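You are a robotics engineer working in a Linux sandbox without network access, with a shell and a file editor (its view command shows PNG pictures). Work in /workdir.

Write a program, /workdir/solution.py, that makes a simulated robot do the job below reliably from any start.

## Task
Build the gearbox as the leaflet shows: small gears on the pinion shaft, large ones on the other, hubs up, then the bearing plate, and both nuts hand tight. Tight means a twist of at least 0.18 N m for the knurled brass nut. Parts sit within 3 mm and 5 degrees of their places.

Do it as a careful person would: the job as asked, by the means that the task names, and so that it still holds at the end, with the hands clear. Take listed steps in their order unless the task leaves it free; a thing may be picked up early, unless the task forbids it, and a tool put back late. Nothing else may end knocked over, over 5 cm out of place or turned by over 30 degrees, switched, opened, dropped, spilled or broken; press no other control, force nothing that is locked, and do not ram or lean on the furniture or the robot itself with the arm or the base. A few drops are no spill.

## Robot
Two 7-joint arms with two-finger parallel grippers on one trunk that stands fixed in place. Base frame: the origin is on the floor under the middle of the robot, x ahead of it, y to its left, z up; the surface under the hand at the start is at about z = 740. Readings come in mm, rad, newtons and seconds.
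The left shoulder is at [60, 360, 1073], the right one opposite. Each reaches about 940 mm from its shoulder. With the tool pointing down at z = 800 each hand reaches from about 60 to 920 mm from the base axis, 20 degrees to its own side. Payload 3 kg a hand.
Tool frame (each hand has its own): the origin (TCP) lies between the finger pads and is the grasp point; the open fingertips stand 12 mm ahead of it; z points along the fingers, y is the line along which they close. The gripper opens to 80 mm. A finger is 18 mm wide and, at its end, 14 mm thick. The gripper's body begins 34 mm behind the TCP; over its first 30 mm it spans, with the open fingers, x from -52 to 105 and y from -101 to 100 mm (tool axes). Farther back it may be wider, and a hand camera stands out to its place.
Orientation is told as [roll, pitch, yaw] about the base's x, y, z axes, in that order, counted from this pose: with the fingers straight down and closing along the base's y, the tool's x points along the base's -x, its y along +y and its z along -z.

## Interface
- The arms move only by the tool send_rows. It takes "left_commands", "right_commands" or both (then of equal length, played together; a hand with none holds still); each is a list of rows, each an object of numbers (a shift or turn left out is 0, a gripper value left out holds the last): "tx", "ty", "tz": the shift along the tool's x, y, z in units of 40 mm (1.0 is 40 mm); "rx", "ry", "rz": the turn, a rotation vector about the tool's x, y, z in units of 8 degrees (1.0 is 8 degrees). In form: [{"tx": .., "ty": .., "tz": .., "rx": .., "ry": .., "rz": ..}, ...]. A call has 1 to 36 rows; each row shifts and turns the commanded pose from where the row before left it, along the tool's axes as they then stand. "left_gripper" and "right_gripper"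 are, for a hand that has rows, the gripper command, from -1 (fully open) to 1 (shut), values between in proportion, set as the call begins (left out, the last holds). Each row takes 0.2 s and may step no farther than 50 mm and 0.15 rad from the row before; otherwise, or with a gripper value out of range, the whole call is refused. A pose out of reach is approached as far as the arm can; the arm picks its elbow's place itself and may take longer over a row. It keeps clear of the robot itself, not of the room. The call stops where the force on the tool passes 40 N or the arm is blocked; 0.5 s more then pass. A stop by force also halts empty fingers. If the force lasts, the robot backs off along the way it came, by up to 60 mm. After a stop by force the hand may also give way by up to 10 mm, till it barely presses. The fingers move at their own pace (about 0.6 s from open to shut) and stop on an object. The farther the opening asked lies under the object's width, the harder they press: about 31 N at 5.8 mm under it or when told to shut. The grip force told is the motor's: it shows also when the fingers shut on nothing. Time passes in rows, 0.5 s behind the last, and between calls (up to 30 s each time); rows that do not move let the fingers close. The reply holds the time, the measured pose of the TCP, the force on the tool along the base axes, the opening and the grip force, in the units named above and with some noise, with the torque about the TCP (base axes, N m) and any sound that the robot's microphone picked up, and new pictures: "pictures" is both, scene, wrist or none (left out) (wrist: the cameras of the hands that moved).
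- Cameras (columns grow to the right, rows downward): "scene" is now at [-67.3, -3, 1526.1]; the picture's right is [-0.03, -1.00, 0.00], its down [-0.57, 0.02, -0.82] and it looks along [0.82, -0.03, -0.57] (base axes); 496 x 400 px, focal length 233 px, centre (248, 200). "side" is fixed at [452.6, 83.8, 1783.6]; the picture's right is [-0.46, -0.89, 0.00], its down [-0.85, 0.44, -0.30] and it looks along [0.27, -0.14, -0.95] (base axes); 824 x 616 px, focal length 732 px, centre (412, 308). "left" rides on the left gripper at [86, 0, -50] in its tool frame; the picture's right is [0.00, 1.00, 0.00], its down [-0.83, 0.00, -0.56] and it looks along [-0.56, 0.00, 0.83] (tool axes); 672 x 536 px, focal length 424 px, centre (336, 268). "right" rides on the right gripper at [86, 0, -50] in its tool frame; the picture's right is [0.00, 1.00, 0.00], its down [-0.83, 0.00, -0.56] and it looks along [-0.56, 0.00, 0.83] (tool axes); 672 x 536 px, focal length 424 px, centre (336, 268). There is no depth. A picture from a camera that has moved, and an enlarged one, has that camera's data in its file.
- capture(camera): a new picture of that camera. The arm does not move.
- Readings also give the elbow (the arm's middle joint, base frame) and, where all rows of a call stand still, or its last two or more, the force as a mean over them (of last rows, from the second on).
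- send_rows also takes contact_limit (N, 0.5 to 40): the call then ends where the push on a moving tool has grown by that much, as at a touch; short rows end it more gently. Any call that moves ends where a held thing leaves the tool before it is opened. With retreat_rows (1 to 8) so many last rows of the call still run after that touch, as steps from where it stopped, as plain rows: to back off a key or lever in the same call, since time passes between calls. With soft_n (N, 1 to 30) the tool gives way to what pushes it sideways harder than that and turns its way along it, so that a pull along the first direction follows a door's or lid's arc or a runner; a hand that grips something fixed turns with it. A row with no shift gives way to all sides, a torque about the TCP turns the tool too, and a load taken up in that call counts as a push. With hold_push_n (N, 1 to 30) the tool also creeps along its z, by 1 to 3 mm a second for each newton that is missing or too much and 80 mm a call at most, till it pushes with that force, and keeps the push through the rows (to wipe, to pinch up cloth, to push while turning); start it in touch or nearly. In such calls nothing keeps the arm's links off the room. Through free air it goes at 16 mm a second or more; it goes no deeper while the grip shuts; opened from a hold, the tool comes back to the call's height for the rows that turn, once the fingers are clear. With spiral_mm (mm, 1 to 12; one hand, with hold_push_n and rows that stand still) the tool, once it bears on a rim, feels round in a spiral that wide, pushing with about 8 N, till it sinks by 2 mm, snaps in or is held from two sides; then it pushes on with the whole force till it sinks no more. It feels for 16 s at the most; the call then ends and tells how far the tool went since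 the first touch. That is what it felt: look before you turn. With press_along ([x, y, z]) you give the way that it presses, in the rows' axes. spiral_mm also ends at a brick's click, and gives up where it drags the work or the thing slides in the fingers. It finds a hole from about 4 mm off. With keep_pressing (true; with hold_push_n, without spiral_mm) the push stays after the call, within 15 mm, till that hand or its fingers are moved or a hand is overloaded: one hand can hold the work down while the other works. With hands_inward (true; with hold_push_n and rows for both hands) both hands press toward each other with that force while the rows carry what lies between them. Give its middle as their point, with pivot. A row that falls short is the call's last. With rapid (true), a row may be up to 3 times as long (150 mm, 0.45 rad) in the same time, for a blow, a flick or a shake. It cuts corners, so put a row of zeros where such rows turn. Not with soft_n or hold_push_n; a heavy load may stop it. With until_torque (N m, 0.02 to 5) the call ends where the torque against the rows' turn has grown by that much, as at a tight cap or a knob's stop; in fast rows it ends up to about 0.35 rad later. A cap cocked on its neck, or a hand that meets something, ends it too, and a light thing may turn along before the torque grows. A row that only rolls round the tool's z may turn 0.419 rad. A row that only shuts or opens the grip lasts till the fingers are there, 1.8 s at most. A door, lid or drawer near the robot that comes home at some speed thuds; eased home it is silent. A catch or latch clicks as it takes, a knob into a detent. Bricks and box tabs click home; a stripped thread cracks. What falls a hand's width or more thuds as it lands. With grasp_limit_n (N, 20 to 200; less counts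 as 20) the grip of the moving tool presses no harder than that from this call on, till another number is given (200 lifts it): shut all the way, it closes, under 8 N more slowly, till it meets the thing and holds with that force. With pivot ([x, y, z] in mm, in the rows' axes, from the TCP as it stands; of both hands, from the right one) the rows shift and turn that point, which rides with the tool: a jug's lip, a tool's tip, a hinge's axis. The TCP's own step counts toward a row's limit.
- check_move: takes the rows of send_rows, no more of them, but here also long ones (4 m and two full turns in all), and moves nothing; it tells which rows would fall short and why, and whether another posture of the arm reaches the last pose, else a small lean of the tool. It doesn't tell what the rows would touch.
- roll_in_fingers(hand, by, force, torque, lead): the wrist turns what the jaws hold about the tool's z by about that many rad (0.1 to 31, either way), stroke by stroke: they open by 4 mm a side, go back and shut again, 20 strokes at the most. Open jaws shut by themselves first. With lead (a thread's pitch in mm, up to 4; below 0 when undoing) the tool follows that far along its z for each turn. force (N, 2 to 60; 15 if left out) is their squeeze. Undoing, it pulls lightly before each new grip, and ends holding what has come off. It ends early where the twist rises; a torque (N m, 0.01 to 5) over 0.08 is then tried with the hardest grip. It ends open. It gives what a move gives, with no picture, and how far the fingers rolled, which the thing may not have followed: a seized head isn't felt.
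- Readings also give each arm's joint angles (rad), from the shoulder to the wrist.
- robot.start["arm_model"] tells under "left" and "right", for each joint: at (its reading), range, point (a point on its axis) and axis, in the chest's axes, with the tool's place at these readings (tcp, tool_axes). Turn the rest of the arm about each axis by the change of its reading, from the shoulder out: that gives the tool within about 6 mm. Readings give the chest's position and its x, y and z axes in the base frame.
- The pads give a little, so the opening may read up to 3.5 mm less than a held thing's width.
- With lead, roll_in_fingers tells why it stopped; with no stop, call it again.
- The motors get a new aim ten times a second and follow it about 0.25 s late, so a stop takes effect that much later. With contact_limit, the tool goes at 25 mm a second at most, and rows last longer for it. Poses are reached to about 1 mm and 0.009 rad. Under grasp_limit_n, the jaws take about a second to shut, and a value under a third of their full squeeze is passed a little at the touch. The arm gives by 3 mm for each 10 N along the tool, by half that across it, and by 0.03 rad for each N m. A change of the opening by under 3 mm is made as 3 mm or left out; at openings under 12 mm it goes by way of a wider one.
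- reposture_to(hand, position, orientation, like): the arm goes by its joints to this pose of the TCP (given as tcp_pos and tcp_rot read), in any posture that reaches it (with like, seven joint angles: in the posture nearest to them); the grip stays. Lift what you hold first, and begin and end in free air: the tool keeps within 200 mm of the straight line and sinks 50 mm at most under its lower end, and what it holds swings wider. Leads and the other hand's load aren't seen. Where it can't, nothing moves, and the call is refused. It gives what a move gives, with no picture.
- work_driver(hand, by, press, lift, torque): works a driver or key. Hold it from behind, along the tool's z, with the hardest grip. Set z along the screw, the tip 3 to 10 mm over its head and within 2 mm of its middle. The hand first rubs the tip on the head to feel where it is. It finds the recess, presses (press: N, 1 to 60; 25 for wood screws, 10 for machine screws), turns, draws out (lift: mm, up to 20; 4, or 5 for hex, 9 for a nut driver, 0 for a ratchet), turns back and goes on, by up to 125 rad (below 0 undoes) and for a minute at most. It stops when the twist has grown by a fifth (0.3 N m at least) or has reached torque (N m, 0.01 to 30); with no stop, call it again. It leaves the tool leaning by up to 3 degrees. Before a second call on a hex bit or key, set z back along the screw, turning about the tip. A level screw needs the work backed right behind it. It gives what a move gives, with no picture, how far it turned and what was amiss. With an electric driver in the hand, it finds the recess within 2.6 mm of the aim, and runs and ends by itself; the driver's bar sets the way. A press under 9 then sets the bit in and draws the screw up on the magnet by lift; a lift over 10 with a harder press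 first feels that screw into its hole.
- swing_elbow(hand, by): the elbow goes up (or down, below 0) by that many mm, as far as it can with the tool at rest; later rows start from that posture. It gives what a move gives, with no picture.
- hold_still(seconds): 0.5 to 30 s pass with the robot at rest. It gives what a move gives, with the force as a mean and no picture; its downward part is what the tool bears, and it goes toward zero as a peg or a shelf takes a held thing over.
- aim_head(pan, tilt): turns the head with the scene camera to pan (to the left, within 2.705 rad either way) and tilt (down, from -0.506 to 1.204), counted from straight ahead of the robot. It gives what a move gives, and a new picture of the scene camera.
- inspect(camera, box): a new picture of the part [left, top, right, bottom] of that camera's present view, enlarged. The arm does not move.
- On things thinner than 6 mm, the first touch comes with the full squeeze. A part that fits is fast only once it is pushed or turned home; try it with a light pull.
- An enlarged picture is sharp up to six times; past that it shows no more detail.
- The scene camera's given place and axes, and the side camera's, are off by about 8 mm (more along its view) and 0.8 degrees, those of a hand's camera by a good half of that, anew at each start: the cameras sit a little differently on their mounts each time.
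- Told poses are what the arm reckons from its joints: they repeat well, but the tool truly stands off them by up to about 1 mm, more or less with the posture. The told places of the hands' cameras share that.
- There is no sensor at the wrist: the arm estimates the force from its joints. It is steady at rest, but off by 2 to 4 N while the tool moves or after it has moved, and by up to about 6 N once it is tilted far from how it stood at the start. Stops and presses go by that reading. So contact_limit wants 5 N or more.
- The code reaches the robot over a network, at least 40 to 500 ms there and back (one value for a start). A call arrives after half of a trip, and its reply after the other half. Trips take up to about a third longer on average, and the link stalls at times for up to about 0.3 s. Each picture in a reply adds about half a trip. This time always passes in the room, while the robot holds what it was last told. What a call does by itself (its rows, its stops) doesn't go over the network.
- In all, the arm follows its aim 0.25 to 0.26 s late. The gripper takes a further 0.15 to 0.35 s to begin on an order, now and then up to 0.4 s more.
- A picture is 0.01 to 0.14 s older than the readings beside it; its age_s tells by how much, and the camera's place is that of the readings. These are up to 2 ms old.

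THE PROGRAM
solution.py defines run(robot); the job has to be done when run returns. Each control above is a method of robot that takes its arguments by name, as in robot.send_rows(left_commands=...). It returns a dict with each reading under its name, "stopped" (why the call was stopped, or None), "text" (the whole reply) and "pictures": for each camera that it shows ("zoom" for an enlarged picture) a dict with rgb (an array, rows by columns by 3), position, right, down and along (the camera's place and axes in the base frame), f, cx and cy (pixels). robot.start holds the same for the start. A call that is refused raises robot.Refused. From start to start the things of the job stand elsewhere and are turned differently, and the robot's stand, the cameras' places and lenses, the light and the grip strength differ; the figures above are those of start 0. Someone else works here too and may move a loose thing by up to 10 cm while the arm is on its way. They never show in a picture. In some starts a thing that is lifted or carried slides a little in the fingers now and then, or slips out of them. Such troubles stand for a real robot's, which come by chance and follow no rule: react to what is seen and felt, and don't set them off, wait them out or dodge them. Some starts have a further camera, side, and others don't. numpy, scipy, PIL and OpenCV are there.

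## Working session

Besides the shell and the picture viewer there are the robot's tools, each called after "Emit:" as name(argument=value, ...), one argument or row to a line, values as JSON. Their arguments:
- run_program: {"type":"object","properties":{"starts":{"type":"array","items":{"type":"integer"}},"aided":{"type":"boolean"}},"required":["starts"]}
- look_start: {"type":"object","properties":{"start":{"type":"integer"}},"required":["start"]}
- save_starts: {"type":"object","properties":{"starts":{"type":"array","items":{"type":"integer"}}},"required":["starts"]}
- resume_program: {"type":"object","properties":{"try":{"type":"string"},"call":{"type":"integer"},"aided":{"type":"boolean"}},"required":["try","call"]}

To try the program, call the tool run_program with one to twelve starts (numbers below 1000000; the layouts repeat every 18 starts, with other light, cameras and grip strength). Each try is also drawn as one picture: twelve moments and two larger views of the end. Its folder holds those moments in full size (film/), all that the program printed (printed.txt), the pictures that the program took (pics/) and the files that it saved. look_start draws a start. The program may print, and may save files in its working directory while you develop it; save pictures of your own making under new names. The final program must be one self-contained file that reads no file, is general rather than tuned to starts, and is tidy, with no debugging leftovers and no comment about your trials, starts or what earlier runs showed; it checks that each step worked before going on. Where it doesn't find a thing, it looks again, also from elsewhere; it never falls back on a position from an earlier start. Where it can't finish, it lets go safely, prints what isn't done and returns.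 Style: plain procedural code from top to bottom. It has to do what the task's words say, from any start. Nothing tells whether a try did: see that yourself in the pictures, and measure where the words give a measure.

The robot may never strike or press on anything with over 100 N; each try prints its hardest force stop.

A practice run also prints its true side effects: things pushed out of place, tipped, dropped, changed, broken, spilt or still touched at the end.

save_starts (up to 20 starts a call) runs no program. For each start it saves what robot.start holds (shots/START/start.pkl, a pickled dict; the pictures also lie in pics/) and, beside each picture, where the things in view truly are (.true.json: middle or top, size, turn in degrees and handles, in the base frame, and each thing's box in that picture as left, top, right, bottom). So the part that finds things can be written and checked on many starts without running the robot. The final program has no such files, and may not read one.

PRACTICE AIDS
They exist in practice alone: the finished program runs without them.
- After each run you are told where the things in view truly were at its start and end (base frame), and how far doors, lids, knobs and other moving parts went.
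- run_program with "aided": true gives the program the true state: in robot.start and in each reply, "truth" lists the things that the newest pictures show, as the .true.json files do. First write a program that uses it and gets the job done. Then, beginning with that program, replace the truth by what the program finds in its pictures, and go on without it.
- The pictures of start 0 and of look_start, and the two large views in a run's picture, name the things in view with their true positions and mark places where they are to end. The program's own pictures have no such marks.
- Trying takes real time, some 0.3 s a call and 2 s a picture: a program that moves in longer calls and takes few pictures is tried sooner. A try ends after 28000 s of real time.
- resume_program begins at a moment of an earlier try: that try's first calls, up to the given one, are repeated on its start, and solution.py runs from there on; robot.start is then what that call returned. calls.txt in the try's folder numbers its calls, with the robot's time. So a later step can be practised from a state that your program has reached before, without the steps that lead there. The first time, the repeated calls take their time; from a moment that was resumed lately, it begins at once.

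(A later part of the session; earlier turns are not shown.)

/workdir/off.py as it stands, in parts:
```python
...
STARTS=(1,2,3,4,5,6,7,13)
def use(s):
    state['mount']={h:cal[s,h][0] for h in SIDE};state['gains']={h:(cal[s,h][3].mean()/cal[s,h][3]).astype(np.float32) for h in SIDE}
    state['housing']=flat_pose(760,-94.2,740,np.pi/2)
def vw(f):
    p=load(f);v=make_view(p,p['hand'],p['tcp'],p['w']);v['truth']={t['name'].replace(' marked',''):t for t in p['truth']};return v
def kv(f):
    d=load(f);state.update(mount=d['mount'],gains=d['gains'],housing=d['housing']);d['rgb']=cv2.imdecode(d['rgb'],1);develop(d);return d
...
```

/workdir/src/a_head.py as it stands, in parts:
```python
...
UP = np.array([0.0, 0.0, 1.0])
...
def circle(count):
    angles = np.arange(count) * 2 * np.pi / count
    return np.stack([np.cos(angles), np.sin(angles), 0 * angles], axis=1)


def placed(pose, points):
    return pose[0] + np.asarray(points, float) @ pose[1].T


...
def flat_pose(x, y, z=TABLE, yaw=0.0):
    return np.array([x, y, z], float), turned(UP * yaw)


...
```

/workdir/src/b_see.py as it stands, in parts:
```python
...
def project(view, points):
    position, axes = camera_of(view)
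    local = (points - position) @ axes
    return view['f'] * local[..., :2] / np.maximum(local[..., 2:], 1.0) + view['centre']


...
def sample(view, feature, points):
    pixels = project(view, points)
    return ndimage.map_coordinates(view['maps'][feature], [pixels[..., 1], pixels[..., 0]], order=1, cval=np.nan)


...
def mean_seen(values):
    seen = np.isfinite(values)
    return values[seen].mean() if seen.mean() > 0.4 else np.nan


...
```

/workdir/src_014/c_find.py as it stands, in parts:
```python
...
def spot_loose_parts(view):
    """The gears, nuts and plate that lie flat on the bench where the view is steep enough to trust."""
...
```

View /workdir/pics/a.png

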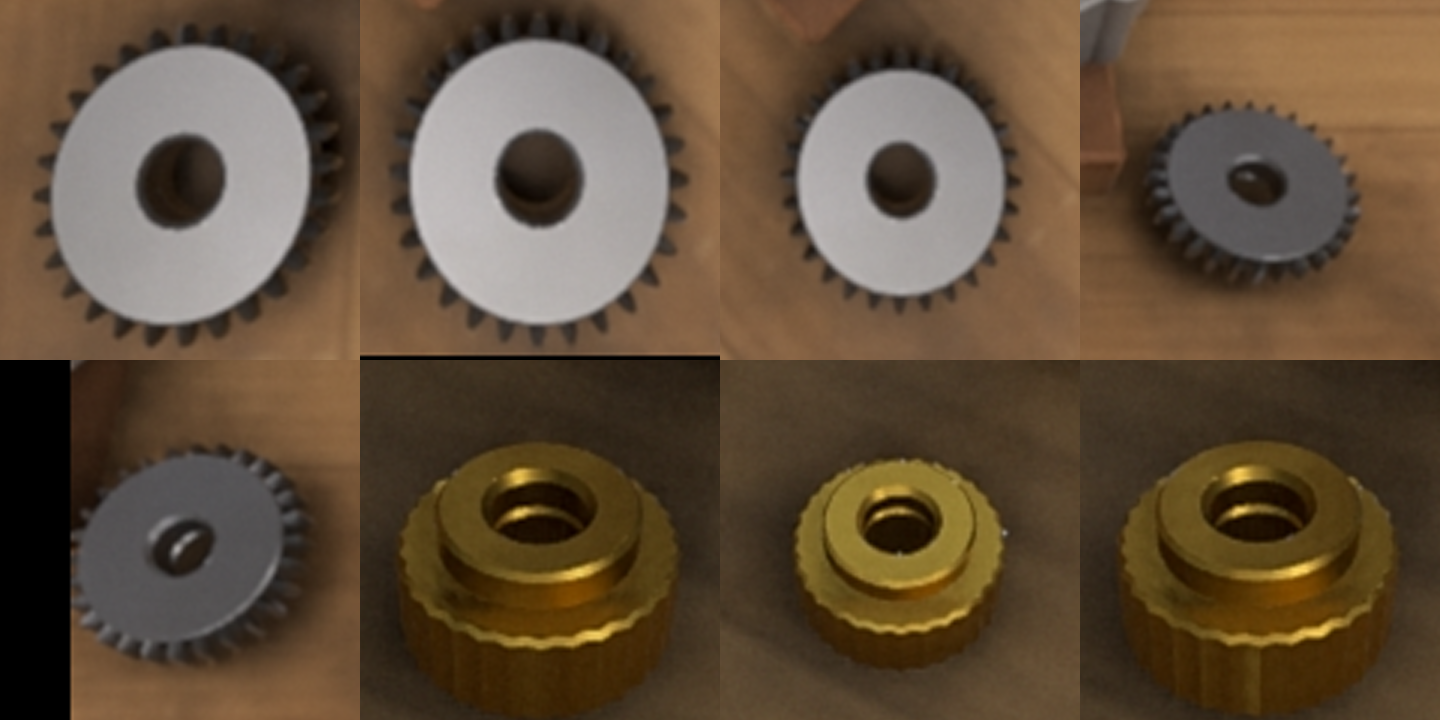

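```bash
cd /workdir; cat > t16.py <<'E'
from off import *
np.set_printoptions(linewidth=200,precision=2,suppress=True)
print('gear radial light / not_wood')
rs=np.arange(4,36,1.0)
for f in sorted(glob.glob('runs/017_start12/v*_search.pkl'))[:10]:
    v=kv(f);p=flat_pose(670,-195)
    c=project(v,p[0])
    if not(20<c[0]<650 and 20<c[1]<516): continue
    for ft in ('light','grey'):
        print(ft[:1],' '.join(f'{mean_seen(sample(v,ft,placed(p,circle(48)*r+18*UP))):.2f}'.lstrip('0') for r in rs))
def rough(v,pose):
    L=sample(v,'light',placed(pose,circle(24)[:,None]*np.linspace(7,11,9)[:,None]+14*UP))
    return np.nanmedian(L.max(1)-L.min(1))
print('flipped nut',[round(rough(kv(f),flat_pose(626,79)),2) for f in sorted(glob.glob('runs/015_start11/v*_unseen.pkl'))])
R=[]
for s in STARTS:
    use(s)
    for f in sorted(glob.glob(f'runs/011_start{s}/*.pkl')):
        try: v=vw(f)
        except Exception: continue
        for n,pose,ag in spot_loose_parts(v):
            if n=='nut': R.append(rough(v,pose))
print('upright',len(R),np.sort(R)[-12:],np.median(R))
E
python t16.py 2>&1 | tail -20
```

```text
l 3.70 3.74 3.76 3.92 4.34 4.95 5.15 5.15 5.15 5.15 5.15 5.15 5.15 5.15 5.15 5.15 5.15 5.15 5.15 5.15 5.12 4.79 4.18 4.06 4.12 4.21 4.29 4.33 4.36 4.40 4.45 4.49
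g .24 .25 .29 .54 .89 .94 .92 .93 .93 .93 .93 .93 .93 .92 .93 .93 .93 .93 .93 .93 .93 .93 .67 .47 .36 .26 .18 .15 .14 .14 .13 .13
l 3.72 3.81 3.85 3.98 4.42 4.99 5.21 5.22 5.22 5.22 5.22 5.22 5.22 5.22 5.22 5.22 5.21 5.21 5.21 5.21 5.18 4.87 4.34 4.14 4.19 4.29 4.36 4.40 4.44 4.48 4.52 4.54
g .26 .26 .29 .54 .88 .94 .92 .92 .92 .93 .93 .93 .92 .92 .92 .93 .93 .93 .93 .92 .93 .91 .70 .50 .38 .28 .20 .14 .12 .11 .10 .09
l 3.75 3.79 3.87 4.01 4.46 4.96 5.15 5.16 5.16 5.16 5.16 5.16 5.16 5.16 5.16 5.16 5.15 5.15 5.15 5.16 5.12 4.84 4.33 4.12 4.17 4.27 4.35 4.40 4.44 4.47 4.50 4.53
g .26 .25 .33 .58 .90 .95 .92 .92 .92 .93 .93 .93 .92 .92 .93 .93 .93 .93 .93 .92 .93 .95 .77 .51 .36 .25 .18 .14 .12 .11 .10 .10
l 3.76 3.78 3.88 4.06 4.28 4.47 4.57 4.59 4.60 4.60 4.60 4.60 4.60 4.60 4.60 4.60 4.60 4.60 4.60 4.60 4.59 4.53 4.43 4.33 4.29 4.31 4.33 4.34 4.34 4.34 4.34 4.35
g .44 .49 .59 .72 .85 .93 .94 .93 .93 .93 .93 .93 .93 .93 .93 .93 .93 .93 .93 .91 .85 .78 .69 .58 .46 .35 .27 .20 .13 .07 .04 .02
l 4.00 3.99 4.07 4.14 4.24 4.38 4.50 4.55 4.56 4.56 4.56 4.56 4.56 4.56 4.56 4.56 4.56 4.56 4.56 4.54 4.49 4.41 4.34 4.26 4.16 4.11 4.09 4.12 4.13 4.17 4.19 4.21
g .77 .72 .69 .70 .79 .89 .91 .90 .90 .90 .90 .90 .90 .90 .90 .90 .90 .90 .91 .92 .90 .83 .74 .67 .58 .47 .35 .24 .16 .10 .06 .04
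l 3.79 3.77 3.87 4.06 4.31 4.58 4.73 4.75 4.75 4.75 4.75 4.75 4.75 4.75 4.75 4.75 4.75 4.75 4.75 4.75 4.71 4.55 4.33 4.18 4.13 4.14 4.16 4.19 4.21 4.23 4.26 4.29
g .44 .44 .51 .63 .82 .94 .95 .95 .95 .95 .95 .95 .95 .95 .95 .95 .96 .95 .96 .96 .93 .85 .72 .58 .43 .30 .19 .11 .07 .04 .03 .03
l 3.79 3.78 3.89 4.06 4.26 4.44 4.55 4.58 4.58 4.58 4.58 4.58 4.58 4.58 4.58 4.58 4.58 4.58 4.58 4.58 4.56 4.48 4.35 4.23 4.20 4.21 4.21 4.21 4.22 4.23 4.24 4.26
g .46 .47 .54 .64 .80 .91 .90 .88 .88 .88 .88 .88 .88 .88 .88 .88 .88 .88 .88 .89 .87 .81 .71 .59 .48 .36 .25 .14 .07 .04 .02 .01
l 3.75 3.79 3.80 3.93 4.24 4.52 4.61 4.62 4.62 4.62 4.62 4.62 4.62 4.62 4.62 4.62 4.62 4.63 4.63 4.63 4.60 4.43 4.18 4.10 4.14 4.21 4.26 4.30 4.32 4.35 4.37 4.39
g .28 .32 .40 .62 .86 .93 .91 .91 .91 .91 .91 .91 .91 .91 .91 .91 .91 .91 .91 .91 .94 .90 .69 .50 .36 .23 .12 .07 .05 .04 .04 .03
l 3.81 3.81 3.82 3.98 4.38 4.94 5.15 5.16 5.16 5.16 5.16 5.16 5.16 5.15 5.14 5.14 5.13 5.13 5.12 5.12 5.09 4.82 4.34 4.16 4.18 4.26 4.32 4.37 4.41 4.45 4.50 4.54
g .13 .15 .23 .51 .86 .94 .92 .92 .92 .92 .92 .92 .92 .92 .92 .92 .92 .92 .92 .92 .93 .90 .70 .50 .39 .30 .19 .11 .08 .08 .09 .08
flipped nut [np.float32(0.39), np.float32(0.65), np.float32(0.39), np.float32(0.64), np.float32(0.4), np.float32(0.65), np.float32(0.4), np.float32(0.66), np.float32(0.65), np.float32(0.63), np.float32(0.65), np.float32(0.65), np.float32(0.37), np.float32(0.65)]
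upright 99 [0.06 0.06 0.06 0.07 0.07 0.07 0.07 0.07 0.08 0.09 0.09 0.16] 0.03736019
```

```bash
cd /workdir && ls && cat build.sh mk.sh ev.sh && wc -l src/*.py && cat src/a_head.py src/b_see.py
```

```text
build.sh
cal.pkl
cal0.py
cal1.py
cal2.py
d0.npy
ev.sh
geo.py
h18.py
holds.py
hv.py
lib0.py
lib1.py
list_truth.py
mk.sh
mont.py
off.py
pics
pk2png.py
prof0.py
prof1.py
prof2.py
runs
shots
solution.py
src
src_014
start0
t1.py
t10.py
t11.py
t12.py
t13.py
t14.py
t15.py
t16.py
t2.py
t3.py
t4.py
t5.py
t6.py
t7.py
t8.py
t9.py
x0.py
x1.py
cd /workdir && cat src/[a-g]_*.py src/z_debug.py > solution.py && python -c "import ast;ast.parse(open('solution.py').read())" && wc -l solution.py
#!/bin/sh
# build the library plus a test file that defines its own run()
cd /workdir && cat src/[a-g]_*.py src/z_debug.py $1 > solution.py
#!/bin/sh
# notable events of a run
for f in runs/$1*/log.txt; do echo "== $f"; grep -E "STOP|LOST|FAILED|again|spiral|drag|width|search|SOUND|upset|turn over|stand up" $f | grep -v "torque asked" | cut -c1-${2:-170} | sed 's/; the commanded pose is now the measured one//; s/send_rows stopped in//' | head -${3:-14}; done
   88 src/a_head.py
  213 src/b_see.py
  147 src/c_find.py
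  241 src/d_move.py
  123 src/e_survey.py
  282 src/f_hold.py
  169 src/g_fit.py
   45 src/z_debug.py
 1308 total
"""Builds the gearbox of the leaflet: shafts, gears, bearing plate, nuts.

All lengths are in mm, in the robot's base frame. A pose is a pair (position, axes). A part's own
origin is the middle of its underside, with z along its bore; the plate's and the housing's origin
lies on the splined shaft's axis, with x towards the pinion shaft.
"""
import itertools

import cv2
import numpy as np
from scipy import ndimage
from scipy.spatial.transform import Rotation

TABLE = 740.0
UP = np.array([0.0, 0.0, 1.0])
DOWN_AXES = np.diag([-1.0, 1.0, -1.0])
CAMERA = (86.0, 0.0, -50.0)  # a hand's camera, in tool axes
SIDE = {'left': 1.0, 'right': -1.0}
BENCH = (530.0, 940.0, -560.0, 480.0)  # x and y limits of where parts are looked for

# Places along the housing, and the heights of its features above the table.
SPLINED, PINION, STUDS = 0.0, 48.0, (-54.0, 92.0)
BEARING_TOP, POST_TOP, STUD_TOP = 48.0, 124.0, 150.0
IN_BLOCK, BLOCK_PITCH = TABLE + 8.0, 70.0  # the height of the shafts' feet in their block, and their spacing
THREAD_PITCH = 1.25

# The parts in the leaflet's order. seat: place along the housing and height of the underside.
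PARTS = {
    'splined shaft': dict(kind='shaft', radius=10.5, height=122.0, seat=(SPLINED, 31.0)),
    'pinion shaft': dict(kind='shaft', radius=15.0, height=112.0, seat=(PINION, 31.0)),
    'large red gear': dict(kind='gear', paint='red', radius=37.0, height=18.0, seat=(SPLINED, 51.0)),
    'large yellow gear': dict(kind='gear', paint='yellow', radius=33.0, height=18.0, seat=(SPLINED, 69.0)),
    'small yellow gear': dict(kind='gear', paint='yellow', radius=19.0, height=18.0, seat=(PINION, 69.0)),
    'large green gear': dict(kind='gear', paint='green', radius=30.0, height=18.0, seat=(SPLINED, 87.0)),
    'small green gear': dict(kind='gear', paint='green', radius=22.0, height=18.0, seat=(PINION, 87.0)),
    'large blue gear': dict(kind='gear', paint='blue', radius=28.0, height=18.0, seat=(SPLINED, 105.0)),
    'small blue gear': dict(kind='gear', paint='blue', radius=24.0, height=18.0, seat=(PINION, 105.0)),
    'bearing plate': dict(kind='plate', radius=19.0, height=12.0, seat=(SPLINED, POST_TOP)),
    'first nut': dict(kind='nut', radius=13.0, height=14.0, seat=(STUDS[0], 134.0)),
    'second nut': dict(kind='nut', radius=13.0, height=14.0, seat=(STUDS[1], 134.0)),
}
HOUSING = dict(kind='housing')

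state = {}


# ---------------------------------------------------------------- geometry

def turned(rotvec):
    return Rotation.from_rotvec(rotvec).as_matrix()


def rotvec_of(axes):
    return Rotation.from_matrix(axes).as_rotvec()


def unit(v):
    return v / np.linalg.norm(v, axis=-1, keepdims=True)


def circle(count):
    angles = np.arange(count) * 2 * np.pi / count
    return np.stack([np.cos(angles), np.sin(angles), 0 * angles], axis=1)


def placed(pose, points):
    return pose[0] + np.asarray(points, float) @ pose[1].T


def combined(outer, inner):
    return placed(outer, inner[0]), outer[1] @ inner[1]


def inverted(pose):
    return -pose[0] @ pose[1], pose[1].T


def flat_pose(x, y, z=TABLE, yaw=0.0):
    return np.array([x, y, z], float), turned(UP * yaw)


def tilt_of(axes):
    return np.arccos(np.clip(axes[2, 2], -1, 1))


def gap(a, b):
    return np.hypot(a[0] - b[0], a[1] - b[1])


# ---------------------------------------------------------------- pictures

def camera_of(view):
    """The camera's pose, with the error of its mount taken out."""
    mount = state['mount'][view['hand']]
    return combined(view['told'], (mount[:3], turned(mount[3:])))


def project(view, points):
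    position, axes = camera_of(view)
    local = (points - position) @ axes
    return view['f'] * local[..., :2] / np.maximum(local[..., 2:], 1.0) + view['centre']


def make_view(picture, hand, tool, opening):
    axes = turned(rotvec_of(np.array([picture['right'], picture['down'], picture['along']], float).T))
    view = dict(hand=hand, tool=tool, opening=opening, rgb=picture['rgb'], f=picture['f'],
                told=(np.array(picture['position'], float), axes),
                centre=np.array([picture['cx'], picture['cy']]) - 0.5)
    develop(view)
    return view


def develop(view):
    """Adds maps of brightness and colour to a view. They are NaN where the fingers are."""
    smooth = cv2.GaussianBlur(view['rgb'].astype(np.float32), (0, 0), 0.7)
    log = np.log(smooth * state['gains'][view['hand']] + 12).astype(np.float32)
    hidden = np.zeros(log.shape[:2], np.uint8)
    half = view['opening'] / 2
    for side in (-1, 1):
        corners = [(x, side * (half + y), z) for x in (-10.5, 10.5)
                   for y, z in ((-0.5, 13), (15, 13), (-0.5, -12), (18, -6), (34, -36), (12, -36))]
        outline = project(view, placed(view['tool'], corners)).round().astype(np.int32)
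        cv2.fillConvexPoly(hidden, cv2.convexHull(outline), 1)
    log[hidden > 0] = np.nan
    redness = log[..., 0] - log[..., 1]
    warmth = (log[..., 0] + log[..., 1]) / 2 - log[..., 2]
    view['maps'] = dict(
        light=log.mean(axis=2),
        red=np.maximum(redness - 0.55 * abs(warmth), 0),
        green=np.maximum(-redness - 0.55 * abs(warmth), 0),
        yellow=np.maximum(warmth - 1.9 * abs(redness), 0),
        blue=np.maximum(-warmth, 0),
        grey=np.clip(1 - np.hypot(redness, warmth) / 0.5, 0, 1),
        not_wood=np.minimum(np.hypot(redness - 0.24, warmth - 0.46) / 0.35, 1))


def sample(view, feature, points):
    pixels = project(view, points)
    return ndimage.map_coordinates(view['maps'][feature], [pixels[..., 1], pixels[..., 0]], order=1, cval=np.nan)


def level_grid(z, box, step):
    x, y = np.meshgrid(np.arange(box[0], box[1], step), np.arange(box[2], box[3], step), indexing='ij')
    return np.stack([x, y, np.full(x.shape, z)], axis=-1)


def from_above(view, feature, grid):
    pixels = project(view, grid).astype(np.float32)
    return cv2.remap(view['maps'][feature], pixels[..., 0], pixels[..., 1], cv2.INTER_LINEAR, borderValue=np.nan)


def ring_contrast(image, step, inner, outer, margin):
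    """At every cell, by how much a ring around it stands out from what borders on the ring."""
    half = int((outer + margin) / step) + 1
    radius = np.hypot(*np.mgrid[-half:half + 1, -half:half + 1]) * step
    ring = (radius >= inner) & (radius <= outer)
    border = (radius >= inner - margin) & (radius <= outer + margin) & ~ring
    seen = np.isfinite(image).astype(np.float32)
    means = []
    for mask in (ring, border):
        kernel = (mask / mask.sum()).astype(np.float32)
        share = cv2.filter2D(seen, -1, kernel, borderType=cv2.BORDER_CONSTANT)
        total = cv2.filter2D(np.nan_to_num(image), -1, kernel, borderType=cv2.BORDER_CONSTANT)
        means.append(np.where(share > 0.6, total / np.maximum(share, 0.6), np.nan))
    return np.nan_to_num(means[0] - means[1])


def peaks(score, grid, least, count):
    tops = np.argwhere((score == ndimage.maximum_filter(score, 11)) & (score > least))
    tops = sorted(map(tuple, tops), key=lambda cell: -score[cell])
    return [grid[cell] for cell in tops[:count]]


def mean_seen(values):
    seen = np.isfinite(values)
    return values[seen].mean() if seen.mean() > 0.4 else np.nan


# ---------------------------------------------------------------- fitting a part's edges

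EDGE_STEP = 0.125
_REACH = np.arange(-3, 3.01, EDGE_STEP)
_RISE = _REACH * np.exp(-_REACH ** 2 / 0.6)
_RIDGE = (1 - _REACH ** 2 / 1.7) * np.exp(-_REACH ** 2 / 3.4)
_RIDGE -= _RIDGE.mean()
PROFILES = {name: 2 * k / abs(k).sum() for name, k in
            dict(rise=_RISE, fall=-_RISE, ridge=_RIDGE, trough=-_RIDGE).items()}


def rings_of(part):
    """The circles that show on a part: (feature, profile, least contrast, x of middle, radius, height)."""
    if part['kind'] == 'housing':
        return [('light', 'trough', 0.12, x, 12.86, BEARING_TOP) for x in (SPLINED, PINION)]
    if part['kind'] == 'plate':
        return ([('light', 'trough', 0.12, x, 12.5, 12.0) for x in (SPLINED, PINION)]
                + [('light', 'rise', 0.12, x, 4.4, 9.7) for x in STUDS])
    if part['kind'] == 'nut':
        return [('light', 'rise', 0.15, 0.0, 4.1, 13.4), ('yellow', 'fall', 0.08, 0.0, 12.4, 13.7)]
    rings = [(part['paint'], 'rise', 0.04, 0.0, 9.15, 18.0), (part['paint'], 'fall', 0.04, 0.0, 11.9, 18.0)]
    if part['radius'] > 23:
        rings.append((part['paint'], 'ridge', 0.04, 0.0, part['radius'] - 7, 9.0))
    return rings


def outline_sides(towards_eye):
    """The directions from an upright shaft's axis to the two lines of its outline."""
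    level = towards_eye * (1, 1, 0)
    along = 7.5 / np.linalg.norm(level, axis=-1, keepdims=True).clip(10)
    return [along * unit(level) + side * np.sqrt(1 - along ** 2) * np.cross(UP, unit(level)) for side in (-1, 1)]


def marks_of(part, eye):
    """Edge points that show from eye, in the part's frame: (feature, profile, least, points, normals, tangents)."""
    if part['kind'] == 'shaft':
        heights = np.linspace(38, part['height'] - 9, 30)[:, None] * UP
        return [(('light', 'grey'), 'either', 0.05, heights + 7.5 * side, np.tile(side, (30, 1)), np.tile(UP, (30, 1)))
                for side in outline_sides(eye)]
    marks = []
    for feature, profile, least, x, radius, height in rings_of(part):
        normals = circle(int(24 + 1.5 * radius))
        points = normals * radius + (x, 0, height)
        shows = np.ones(len(points), bool)
        if part['kind'] == 'gear' and profile == 'ridge':
            for level in (13.5, 18.0):
                passing = points + (eye - points) * (level - height) / (eye[2] - height)
                shows &= np.hypot(passing[:, 0], passing[:, 1]) > 14.5
        if part['kind'] == 'nut' and profile == 'fall':
            shows = ((eye - points) * normals).sum(axis=1) < 0
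        marks.append((feature, profile, least, points[shows], normals[shows], np.cross(UP, normals[shows])))
    return marks


def profile_response(lines, profile):
    return np.lib.stride_tricks.sliding_window_view(lines, len(_REACH), axis=1) @ PROFILES[profile]


def seen_edges(view, part, pose, span):
    """Looks across each expected edge point for the real edge.

    Gives the points, the normals of the planes through the camera and the real edges, and the points'
    distances from those planes (NaN where no edge shows).
    """
    eye = camera_of(view)[0]
    offsets = np.arange(-span - 3, span + 3.01, EDGE_STEP)
    rim = len(_REACH) // 2
    found = []
    for feature, profile, least, points, normals, tangents in marks_of(part, placed(inverted(pose), eye)):
        points, normals, tangents = placed(pose, points), normals @ pose[1].T, tangents @ pose[1].T
        lines = points[:, None] + normals[:, None] * offsets[:, None]
        if profile == 'either':
            response = sum(abs(profile_response(sample(view, f, lines), 'rise')) for f in feature)
        else:
            response = profile_response(sample(view, feature, lines), profile)
        in_view = np.isfinite(response[:, response.shape[1] // 2])
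        response = np.nan_to_num(response)
        real = points + normals * offsets[rim + response.argmax(axis=1), None]
        planes = unit(np.cross(real - eye, tangents))
        misses = np.where(response.max(axis=1) > least, ((points - real) * planes).sum(axis=1), np.nan)
        found.append((points[in_view], planes[in_view], misses[in_view]))
    return [np.concatenate(column) for column in zip(*found)]


def robust_step(slopes, misses, freedom, drift, scale):
    """The change that brings the misses to zero, heedless of outliers; freedom bounds drift + change."""
    use = np.isfinite(misses)
    slopes, misses = slopes[use], misses[use]
    prior = np.diag(1 / np.asarray(freedom, float) ** 2)
    change = np.zeros(len(freedom))
    for _ in range(8):
        weights = 1 / (1 + ((misses + slopes @ change) / scale) ** 2) / 0.4 ** 2
        change = -np.linalg.solve(slopes.T @ (slopes * weights[:, None]) + prior,
                                  slopes.T @ (weights * misses) + prior @ drift)
    return change


def fit(views, part, pose, freedom, frame=None, spans=(3.0, 1.5, 1.0)):
    """Moves a pose onto the edges in the views. freedom: likely shifts and turns, in frame (origin, axes).

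    Gives the pose and the share of the edge points in view that agree with it.
    """
    origin, axes = frame or (pose[0], np.eye(3))
    drift, agree = np.zeros(6), 0.0
    for span in spans:
        points, planes, misses = map(np.concatenate, zip(*[seen_edges(view, part, pose, span) for view in views]))
        if np.isfinite(misses).sum() < 12:
            return pose, 0.0
        slopes = np.hstack([planes @ axes, np.cross(points - origin, planes) @ axes])
        change = robust_step(slopes, misses, freedom, drift, span / 4)
        drift += change
        turn = turned(axes @ change[3:])
        pose = origin + turn @ (pose[0] - origin) + axes @ change[:3], turn @ pose[1]
        origin = origin + axes @ change[:3]
        pixel = np.linalg.norm(pose[0] - camera_of(views[0])[0]) / views[0]['f']
        agree = (abs(np.nan_to_num(misses + slopes @ change, nan=9.0)) < 0.15 + 0.5 * pixel).mean()
    return pose, agree


def on_level(part):
    """The freedom of a part that lies flat at a known height."""
    return 10, 10, 1e-3, 1e-5, 1e-5, 0.2 if part['kind'] in ('plate', 'housing') else 1e-5
```

```bash
cd /workdir && cat src/c_find.py src/d_move.py
```

```text
# ---------------------------------------------------------------- finding things on the bench

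def ring_mean(view, feature, pose, radius, height, x=0.0):
    return mean_seen(sample(view, feature, placed(pose, circle(36) * radius + (x, 0, height))))


def gear_likeness(view, part, pose):
    """How well the gear's size and painted ring suit what lies at the pose."""
    radius, paint = part['radius'], part['paint']
    size = ring_mean(view, 'not_wood', pose, radius - 4.5, 7) - ring_mean(view, 'not_wood', pose, radius + 3.5, 3)
    if radius < 23:
        return size
    beside = ring_mean(view, paint, pose, radius - 3.5, 8)
    ring = (ring_mean(view, paint, pose, radius - 7, 9) - beside) / max(ring_mean(view, paint, pose, 10.5, 18), 0.1)
    return size + 0.5 * min(ring, 1.0) - 0.15


def spot_gears(view, box, paint, base=TABLE):
    grid = level_grid(base + 18, box, 1.0)
    contrast = ring_contrast(np.minimum(from_above(view, paint, grid), 0.4), 1.0, 9.1, 12.0, 2.5)
    found = []
    for spot in peaks(contrast, grid, 0.04, 5):
        pose = flat_pose(spot[0], spot[1], base)
        likeness, name = max((np.nan_to_num(gear_likeness(view, part, pose)), name)
                             for name, part in PARTS.items() if part.get('paint') == paint)
        if likeness > 0.3 and not ring_mean(view, paint, pose, 6.0, 18) > 0.6 * ring_mean(view, paint, pose, 10.5, 18):
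            pose, agree = fit([view], PARTS[name], pose, on_level(PARTS[name]))
            if agree > 0.55:
                found.append((name, pose, agree))
    return found


def spot_nuts(view, box, base=TABLE):
    part = PARTS['first nut']
    grid = level_grid(base + 14, box, 1.0)
    brass = ring_contrast(np.minimum(from_above(view, 'yellow', grid), 0.4), 1.0, 5.0, 12.0, 4.0)
    hole = -ring_contrast(from_above(view, 'light', grid), 1.0, 0.0, 3.5, 5.0)
    found = []
    for spot in peaks(brass.clip(0) * hole.clip(0), grid, 0.02, 5):
        pose, agree = fit([view], part, flat_pose(spot[0], spot[1], base), on_level(part))
        face = sample(view, 'yellow', placed(pose, np.vstack([circle(24) * radius + 14 * UP for radius in (7, 10)])))
        if agree > 0.5 and mean_seen(face) > 0.12 and (face < 0.3 * mean_seen(face)).mean() < 0.1:
            found.append(('nut', pose, agree))
    return found


def seal_pairs(view, box, z):
    """Poses of two dark seal rings that lie as far apart as the shafts, taken both ways round."""
    grid = level_grid(z, box, 1.0)
    spots = peaks(-ring_contrast(from_above(view, 'light', grid), 1.0, 11.2, 14.2, 2.5), grid, 0.15, 10)
    return [(a[0], a[1], np.arctan2(b[1] - a[1], b[0] - a[0]))
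            for a in spots for b in spots if abs(gap(a, b) - PINION) < 5.5]


def spot_plate(view, box, base=TABLE):
    part = PARTS['bearing plate']
    found = []
    for x, y, yaw in seal_pairs(view, box, base + 12):
        pose, agree = fit([view], part, flat_pose(x, y, base, yaw), on_level(part))
        holes = [ring_mean(view, 'light', pose, 7.0, 10, stud) - ring_mean(view, 'light', pose, 2.5, 10, stud)
                 for stud in STUDS]
        if agree > 0.6 and mean_seen(np.array(holes)) > 0.25:
            found.append(('bearing plate', pose, agree))
    return found


def spot_loose_parts(view):
    """The gears, nuts and plate that lie flat on the bench where the view is steep enough to trust."""
    eye = camera_of(view)[0]
    reach = 1.35 * (eye[2] - TABLE)
    box = (max(BENCH[0] - 30, eye[0] - reach - 60), min(BENCH[1], eye[0] + reach + 60),
           max(BENCH[2], eye[1] - reach - 60), min(BENCH[3], eye[1] + reach + 60))
    if box[1] - box[0] < 60 or box[3] - box[2] < 60:
        return []
    found = spot_nuts(view, box) + spot_plate(view, box)
    for paint in ('red', 'yellow', 'green', 'blue'):
        found += spot_gears(view, box, paint)
    return [(name, pose, agree) for name, pose, agree in found if gap(pose[0], eye) < reach]


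def spot_housing(view):
    """The housing is where two seal rings stand in line with the wide dark ring of the big bearing."""
    best, least = None, 0.35
    for x, y, yaw in seal_pairs(view, BENCH, TABLE + BEARING_TOP):
        pose = flat_pose(x, y, TABLE, yaw)
        for shift in level_grid(0.0, (-16, 17, -8, 9), 4.0).reshape(-1, 3):
            moved = placed(pose, shift), pose[1]
            dark = ring_mean(view, 'light', moved, 28, 43, 168) - ring_mean(view, 'light', moved, 19, 43, 168)
            if dark > least and ring_mean(view, 'grey', moved, 45, 20, 168) > 0.5:
                best, least = pose, dark
    return best


def shaft_likeness(views, spots):
    """For each spot, how plainly the outline of an upright shaft shows over it in all views."""
    heights = np.linspace(TABLE + 48, TABLE + 108, 9)[:, None, None] * UP
    scores = []
    for view in views:
        edges = []
        for side in outline_sides(camera_of(view)[0] - spots):
            inside, outside = (spots * (1, 1, 0) + heights + side * radius for radius in (6.3, 8.7))
            step = sum(abs(sample(view, f, inside) - sample(view, f, outside)) for f in ('light', 'grey'))
            edges.append(np.minimum(step, 0.3))
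        scores.append(np.nan_to_num(np.minimum(*edges), nan=0.03).mean(axis=0))
    return np.sqrt(scores).mean(axis=0) ** 2


def standing_shaft(views, part, spots):
    """The pose of a shaft that stands on one of the spots, from views on two sides, or None."""
    likeness = shaft_likeness(views, spots)
    pose, agree = fit(views, part, flat_pose(*spots[likeness.argmax()]), on_level(part), spans=(1.2, 1.0))
    return pose if likeness.max() > 0.09 and agree > 0.35 else None


def spots_around(middle, least, most, step=0.6):
    spots = level_grid(middle[2], (middle[0] - most, middle[0] + most, middle[1] - most, middle[1] + most), step)
    distance = np.linalg.norm(spots - middle, axis=-1)
    return spots[(distance >= least) & (distance <= most)]


def spot_red_bands(view):
    """Where the pinion shaft may stand in its block, going by small patches of red."""
    grid = level_grid(TABLE + 39, BENCH, 2.0)
    red = ring_contrast(np.minimum(from_above(view, 'red', grid), 0.4), 2.0, 0.0, 9.0, 14.0)
    eye = camera_of(view)[0]
    return [(spot + 8 * unit(spot - eye)) * (1, 1, 0) + IN_BLOCK * UP for spot in peaks(red, grid, 0.06, 12)]


def spot_leaflet(views):
    """Points round the white leaflet's footprint: what is pale in every view that sees it."""
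    grid = level_grid(TABLE, (BENCH[0], BENCH[1] + 160, BENCH[2], BENCH[3]), 4.0)
    seen, pale = 0, 0
    for view in views:
        light, grey = (from_above(view, feature, grid) for feature in ('light', 'grey'))
        white = (grey > 0.6) & (light > np.nanmedian(light[grey < 0.2]) + 0.1)
        pale = pale + ndimage.binary_closing(white, np.ones((7, 7))) * np.isfinite(light)
        seen = seen + np.isfinite(light)
    local = placed(inverted(state['housing']), grid)
    behind = local[..., 1] < np.where(abs(local[..., 0] - 74) < 200, -110, -70)
    sheet = ndimage.binary_opening((pale == seen) & (seen > 0) & behind, np.ones((5, 5)))
    if sheet.sum() < 200:
        return np.zeros((0, 2))
    corners = cv2.convexHull(grid[sheet][:, :2].astype(np.float32))[:, 0]
    return np.vstack([np.linspace(a, b, int(gap(a, b) / 12) + 1, endpoint=False)
                      for a, b in zip(corners, np.roll(corners, 1, axis=0))])


# ---------------------------------------------------------------- moving the arms

def command(control, **arguments):
    state['reply'] = getattr(state['robot'], control)(**arguments)
    return state['reply']


def tool_pose(hand):
    angles = state['reply'][hand + '_tcp_rot']
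    return np.array(state['reply'][hand + '_tcp_pos'], float), Rotation.from_euler('xyz', angles).as_matrix() @ DOWN_AXES


def opening_of(hand):
    return state['reply'][hand + '_gripper_width']


def shoulder(hand):
    return np.array([60.0, 360.0 * SIDE[hand], 1073.0])


def turn_onto(a, b):
    """The least turn, as a rotation vector, that takes direction a to direction b."""
    axis = np.cross(a, b)
    return axis * np.arctan2(np.linalg.norm(axis), a @ b) / max(np.linalg.norm(axis), 1e-9)


def tool_axes(yaw, pitch=0.0, roll=0.0):
    """Fingers down and turned by yaw; pitch then tips them away from the camera's side, roll sideways."""
    return turned(UP * yaw) @ turned((0, -pitch, 0)) @ turned((roll, 0, 0)) @ DOWN_AXES


def middle_yaw(hand, position):
    """The yaw at which the last joint stands in the middle of its range."""
    away = position - shoulder(hand)
    return np.arctan2(away[1], away[0]) - SIDE[hand] * np.pi / 4


def yaw_and_lean(hand, pose):
    lean = turn_onto(-UP, pose[1][:, 2])
    yaw = rotvec_of(turned(-lean) @ pose[1] @ DOWN_AXES)[2]
    middle = middle_yaw(hand, pose[0])
    return middle + (yaw - middle + np.pi) % (2 * np.pi) - np.pi, lean


def in_reach(hand, pose):
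    wrist = pose[0] - 210 * pose[1][:, 2]
    back = shoulder(hand) - wrist
    wrist = wrist + 88 * unit(back - (back @ pose[1][:, 2]) * pose[1][:, 2])
    yaw = yaw_and_lean(hand, pose)[0]
    return np.linalg.norm(shoulder(hand) - wrist) < 710 and abs(yaw - middle_yaw(hand, pose[0])) < 2.7


def poses_between(hand, start, goal, step):
    (yaw0, lean0), (yaw1, lean1) = yaw_and_lean(hand, start), yaw_and_lean(hand, goal)
    swing = np.hypot(yaw1 - yaw0, np.linalg.norm(lean1 - lean0))
    count = int(max(np.linalg.norm(goal[0] - start[0]) / step, swing / 0.13)) + 1
    return [(start[0] + t * (goal[0] - start[0]),
             turned(lean0 + t * (lean1 - lean0)) @ tool_axes(yaw0 + t * (yaw1 - yaw0)))
            for t in np.arange(1, count + 1) / count]


def rows_along(poses):
    rows = []
    for before, after in zip(poses, poses[1:]):
        shift, turn = combined(inverted(before), after)
        values = [*(shift / 40), *(np.degrees(rotvec_of(turn)) / 8)]
        rows.append(dict(zip(('tx', 'ty', 'tz', 'rx', 'ry', 'rz'), map(float, values))))
    return rows


def aim_of(hand):
    """The commanded pose, drawn a little towards the measured one so that it cannot drift."""
    measured, aim = tool_pose(hand), state['aim'].get(hand)
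    if aim is None:
        return measured
    return aim[0] + 0.3 * (measured[0] - aim[0]), aim[1] @ turned(0.3 * rotvec_of(aim[1].T @ measured[1]))


def send(hand, rows, opening=None, **options):
    if opening is not None:
        options[hand + '_gripper'] = 1 - opening / 40
    reply = command('send_rows', **{hand + '_commands': rows}, **options)
    if reply['stopped']:
        state['aim'][hand] = None
    return reply


def move(hand, *goals, step=40.0, **options):
    """Moves the tool in straight lines through the goals. Gives why it stopped short, or None."""
    poses = [aim_of(hand)]
    for goal in goals:
        poses += poses_between(hand, poses[-1], goal, step)
    rows = rows_along(poses)
    state['aim'][hand] = goals[-1]
    for first in range(0, len(rows), 36):
        reply = send(hand, rows[first:first + 36], **options)
        if reply['stopped']:
            return reply['stopped']
    if np.linalg.norm(tool_pose(hand)[0] - goals[-1][0]) > 6:
        state['aim'][hand] = None
        return 'fell short'
    return None


def raised(pose, by):
    return pose[0] + by * UP, pose[1]


def feel_down(hand, goal, limit=8.0):
    """Moves slowly to the goal. Tells whether a touch ended the move."""
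    return move(hand, goal, step=4.0, contact_limit=limit) is not None


def press(hand, rows, force, **options):
    """Plays the rows while the tool pushes straight down with the force."""
    state['aim'][hand] = None
    return send(hand, rows, hold_push_n=force, press_along=(-UP @ tool_pose(hand)[1]).tolist(), **options)


def set_opening(hand, opening):
    send(hand, [{}], opening)
    return opening_of(hand)


def look(hand):
    reply = send(hand, [{}], pictures='wrist')
    return make_view(reply['pictures'][hand], hand, tool_pose(hand), opening_of(hand))


# ---------------------------------------------------------------- keeping clear of things

def hand_points(opening):
    """Points on the skin of the fingers, the gripper's body, its camera and the wrist, in tool axes."""
    across = np.linspace(-101, 101, 19)
    fingers = [(x, side * (half + y), z) for side in (-1, 1) for x in (-9.5, 0, 9.5) for half in np.atleast_1d(opening) / 2
               for y, z in ((0, 12), (7, 12), (14, 12), (16, 2), (19, -6), (23, -15), (26, -24))]
    palm = [(x, y, -34) for x in (-20, -10, 0, 10, 20) for y in across]
    body = [(x, y, z) for x in (-25, 25) for y in across for z in (-75, -115, -160)]
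    fittings = [(x, y, z) for x, z in ((-52, -42), (-36, -42), (-52, -82), (40, -75), (58, -64), (75, -52),
                                       (93, -47), (111, -56), (111, -85)) for y in (-18, -9, 0, 9, 18)]
    wrist = [point * 48 - z * UP for point in circle(16) for z in (105, 170)]
    return np.array(fingers + palm + body + fittings + wrist, float)


def solids_of(part):
    """Upright prisms that enclose a part, in its own frame: (x, y, half length, half width, rounding, top)."""
    if part['kind'] == 'block':
        return [(0, 0, 64, 32, 4, 24)]
    if part['kind'] == 'plate':
        columns = ([(x, 0, 19, 12) for x in (SPLINED, PINION)]
                   + [(x, 0, 12.5, 10) for x in (STUDS[0], -40, -26, 24, 76, STUDS[1])])
    elif part['kind'] == 'gear':
        columns = [(0, 0, part['radius'], 9.5), (0, 0, 13, 18)]
    elif part['kind'] == 'shaft':
        columns = [(0, 0, part['radius'], 36), (0, 0, 7.5, part['height'])]
    elif part['kind'] == 'housing':
        columns = [(x, 0, radius, 51) for x, radius in ((-22, 62), (0, 62), (22, 61.5), (45, 58.5), (68, 55),
                                                        (92, 52), (115, 56), (140, 60), (168, 64))]
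        columns += [(x, y, 6, 51) for x, y in ((227, 23), (216, -41), (176, 62), (153, -60), (95, -50), (24, 60),
                                               (-43, -57), (-62, 45), (-82, -11))]
        columns += [(x, 0, radius, top) for x in STUDS for radius, top in ((11, POST_TOP), (4, STUD_TOP))]
    else:
        columns = [(0, 0, part['radius'], part['height'])]
    feet = [(x, 0, 15, 85, 2, 22) for x in (-47, 164) if part['kind'] == 'housing']
    return feet + [(x, y, 0, 0, radius, top) for x, y, radius, top in columns]


def obstacles(but=None):
    """All that stands on the bench, as rows (x, y, cos, sin, half length, half width, rounding, top)."""
    things = [(PARTS[name], pose) for name, pose in state['poses'].items() if name != but]
    things += [(dict(kind=kind), state[kind]) for kind in ('housing', 'block') if kind in state]
    solids = [(x, y, 1, 0, 0, 0, 7, 1050) for x, y in state['leaflet']]
    for part, pose in things:
        for x, y, *size, top in solids_of(part):
            point = placed(pose, (x, y, top))
            solids.append((*point[:2], *pose[1][:2, 0], *size, point[2]))
    return np.array(solids, float).reshape(-1, 8)


def clearance(points, solids):
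    """How far the points keep from the solids, up to 30; below zero where they cut into one."""
    points = points.reshape(-1, 3)
    middle = points.mean(axis=0)
    reach = np.hypot(*(points - middle)[:, :2].T).max() + solids[:, 4:7].sum(axis=1) + 30
    near = (np.hypot(*(solids[:, :2] - middle[:2]).T) < reach) & (solids[:, 7] > points[:, 2].min() - 30)
    x, y, cos, sin, length, width, rounding, top = solids[near].T
    dx, dy = points[:, :1] - x, points[:, 1:2] - y
    beside = np.hypot((abs(dx * cos + dy * sin) - length).clip(0), (abs(dy * cos - dx * sin) - width).clip(0)) - rounding
    return np.maximum(beside, points[:, 2:] - top).min(initial=30.0)


def footprint(part):
    """Points on the underside of a part and round its edge, in its own frame."""
    return np.vstack([np.vstack([circle(16) * radius, (0, 0, 0)]) + (x, y, 0) for x, y, _, _, radius, _ in solids_of(part)])


def load_points(hand):
    if hand not in state['held']:
        return np.zeros((0, 3))
    name, hold = state['held'][hand]
    return placed(hold, footprint(PARTS[name]))


def travel(hand, goal, **options):
    """Takes the tool to the goal by way of the lowest level at which hand and load pass over everything."""
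    start = aim_of(hand)
    body = np.vstack([hand_points(max(opening_of(hand), options.get('opening') or 0)), load_points(hand)])
    solids = obstacles()
    ends = min(clearance(placed(pose, body), solids) for pose in (start, goal))
    lowest = max(start[0][2], goal[0][2])
    for level in np.arange(lowest, max(lowest, 1040) + 16, 15):
        up, over = raised(start, level - start[0][2]), raised(goal, level - goal[0][2])
        if all(clearance(placed(pose, body), solids) > min(18, ends - 1) for pose in poses_between(hand, up, over, 15)):
            break
    goals = [pose for pose, end in ((up, start), (over, goal)) if level > end[0][2] + 1]
    return move(hand, *goals, goal, step=30.0 if hand in state['held'] else 45.0, **options)


def park(hand):
    travel(hand, (np.array([480.0, 400.0 * SIDE[hand], 1000.0]), tool_axes(0.0)))


def use(hand):
    """Gives one hand the bench to itself."""
    if state.get('working') != hand:
        park('left' if hand == 'right' else 'right')
        state['working'] = hand


def look_from(hand, position, yaw=0.0, pitch=0.0):
    """Takes a picture from the position, or from nearer to the shoulder if reach or room ask for that."""
    use(hand)
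    stance, solids = (np.array(position, float), tool_axes(yaw, pitch)), obstacles()
    for _ in range(20):
        if in_reach(hand, stance) and clearance(placed(stance, hand_points(80)), solids) > 10:
            break
        stance = stance[0] + 10 * unit(shoulder(hand) - stance[0]), stance[1]
    travel(hand, stance, opening=80)
    return look(hand)
```

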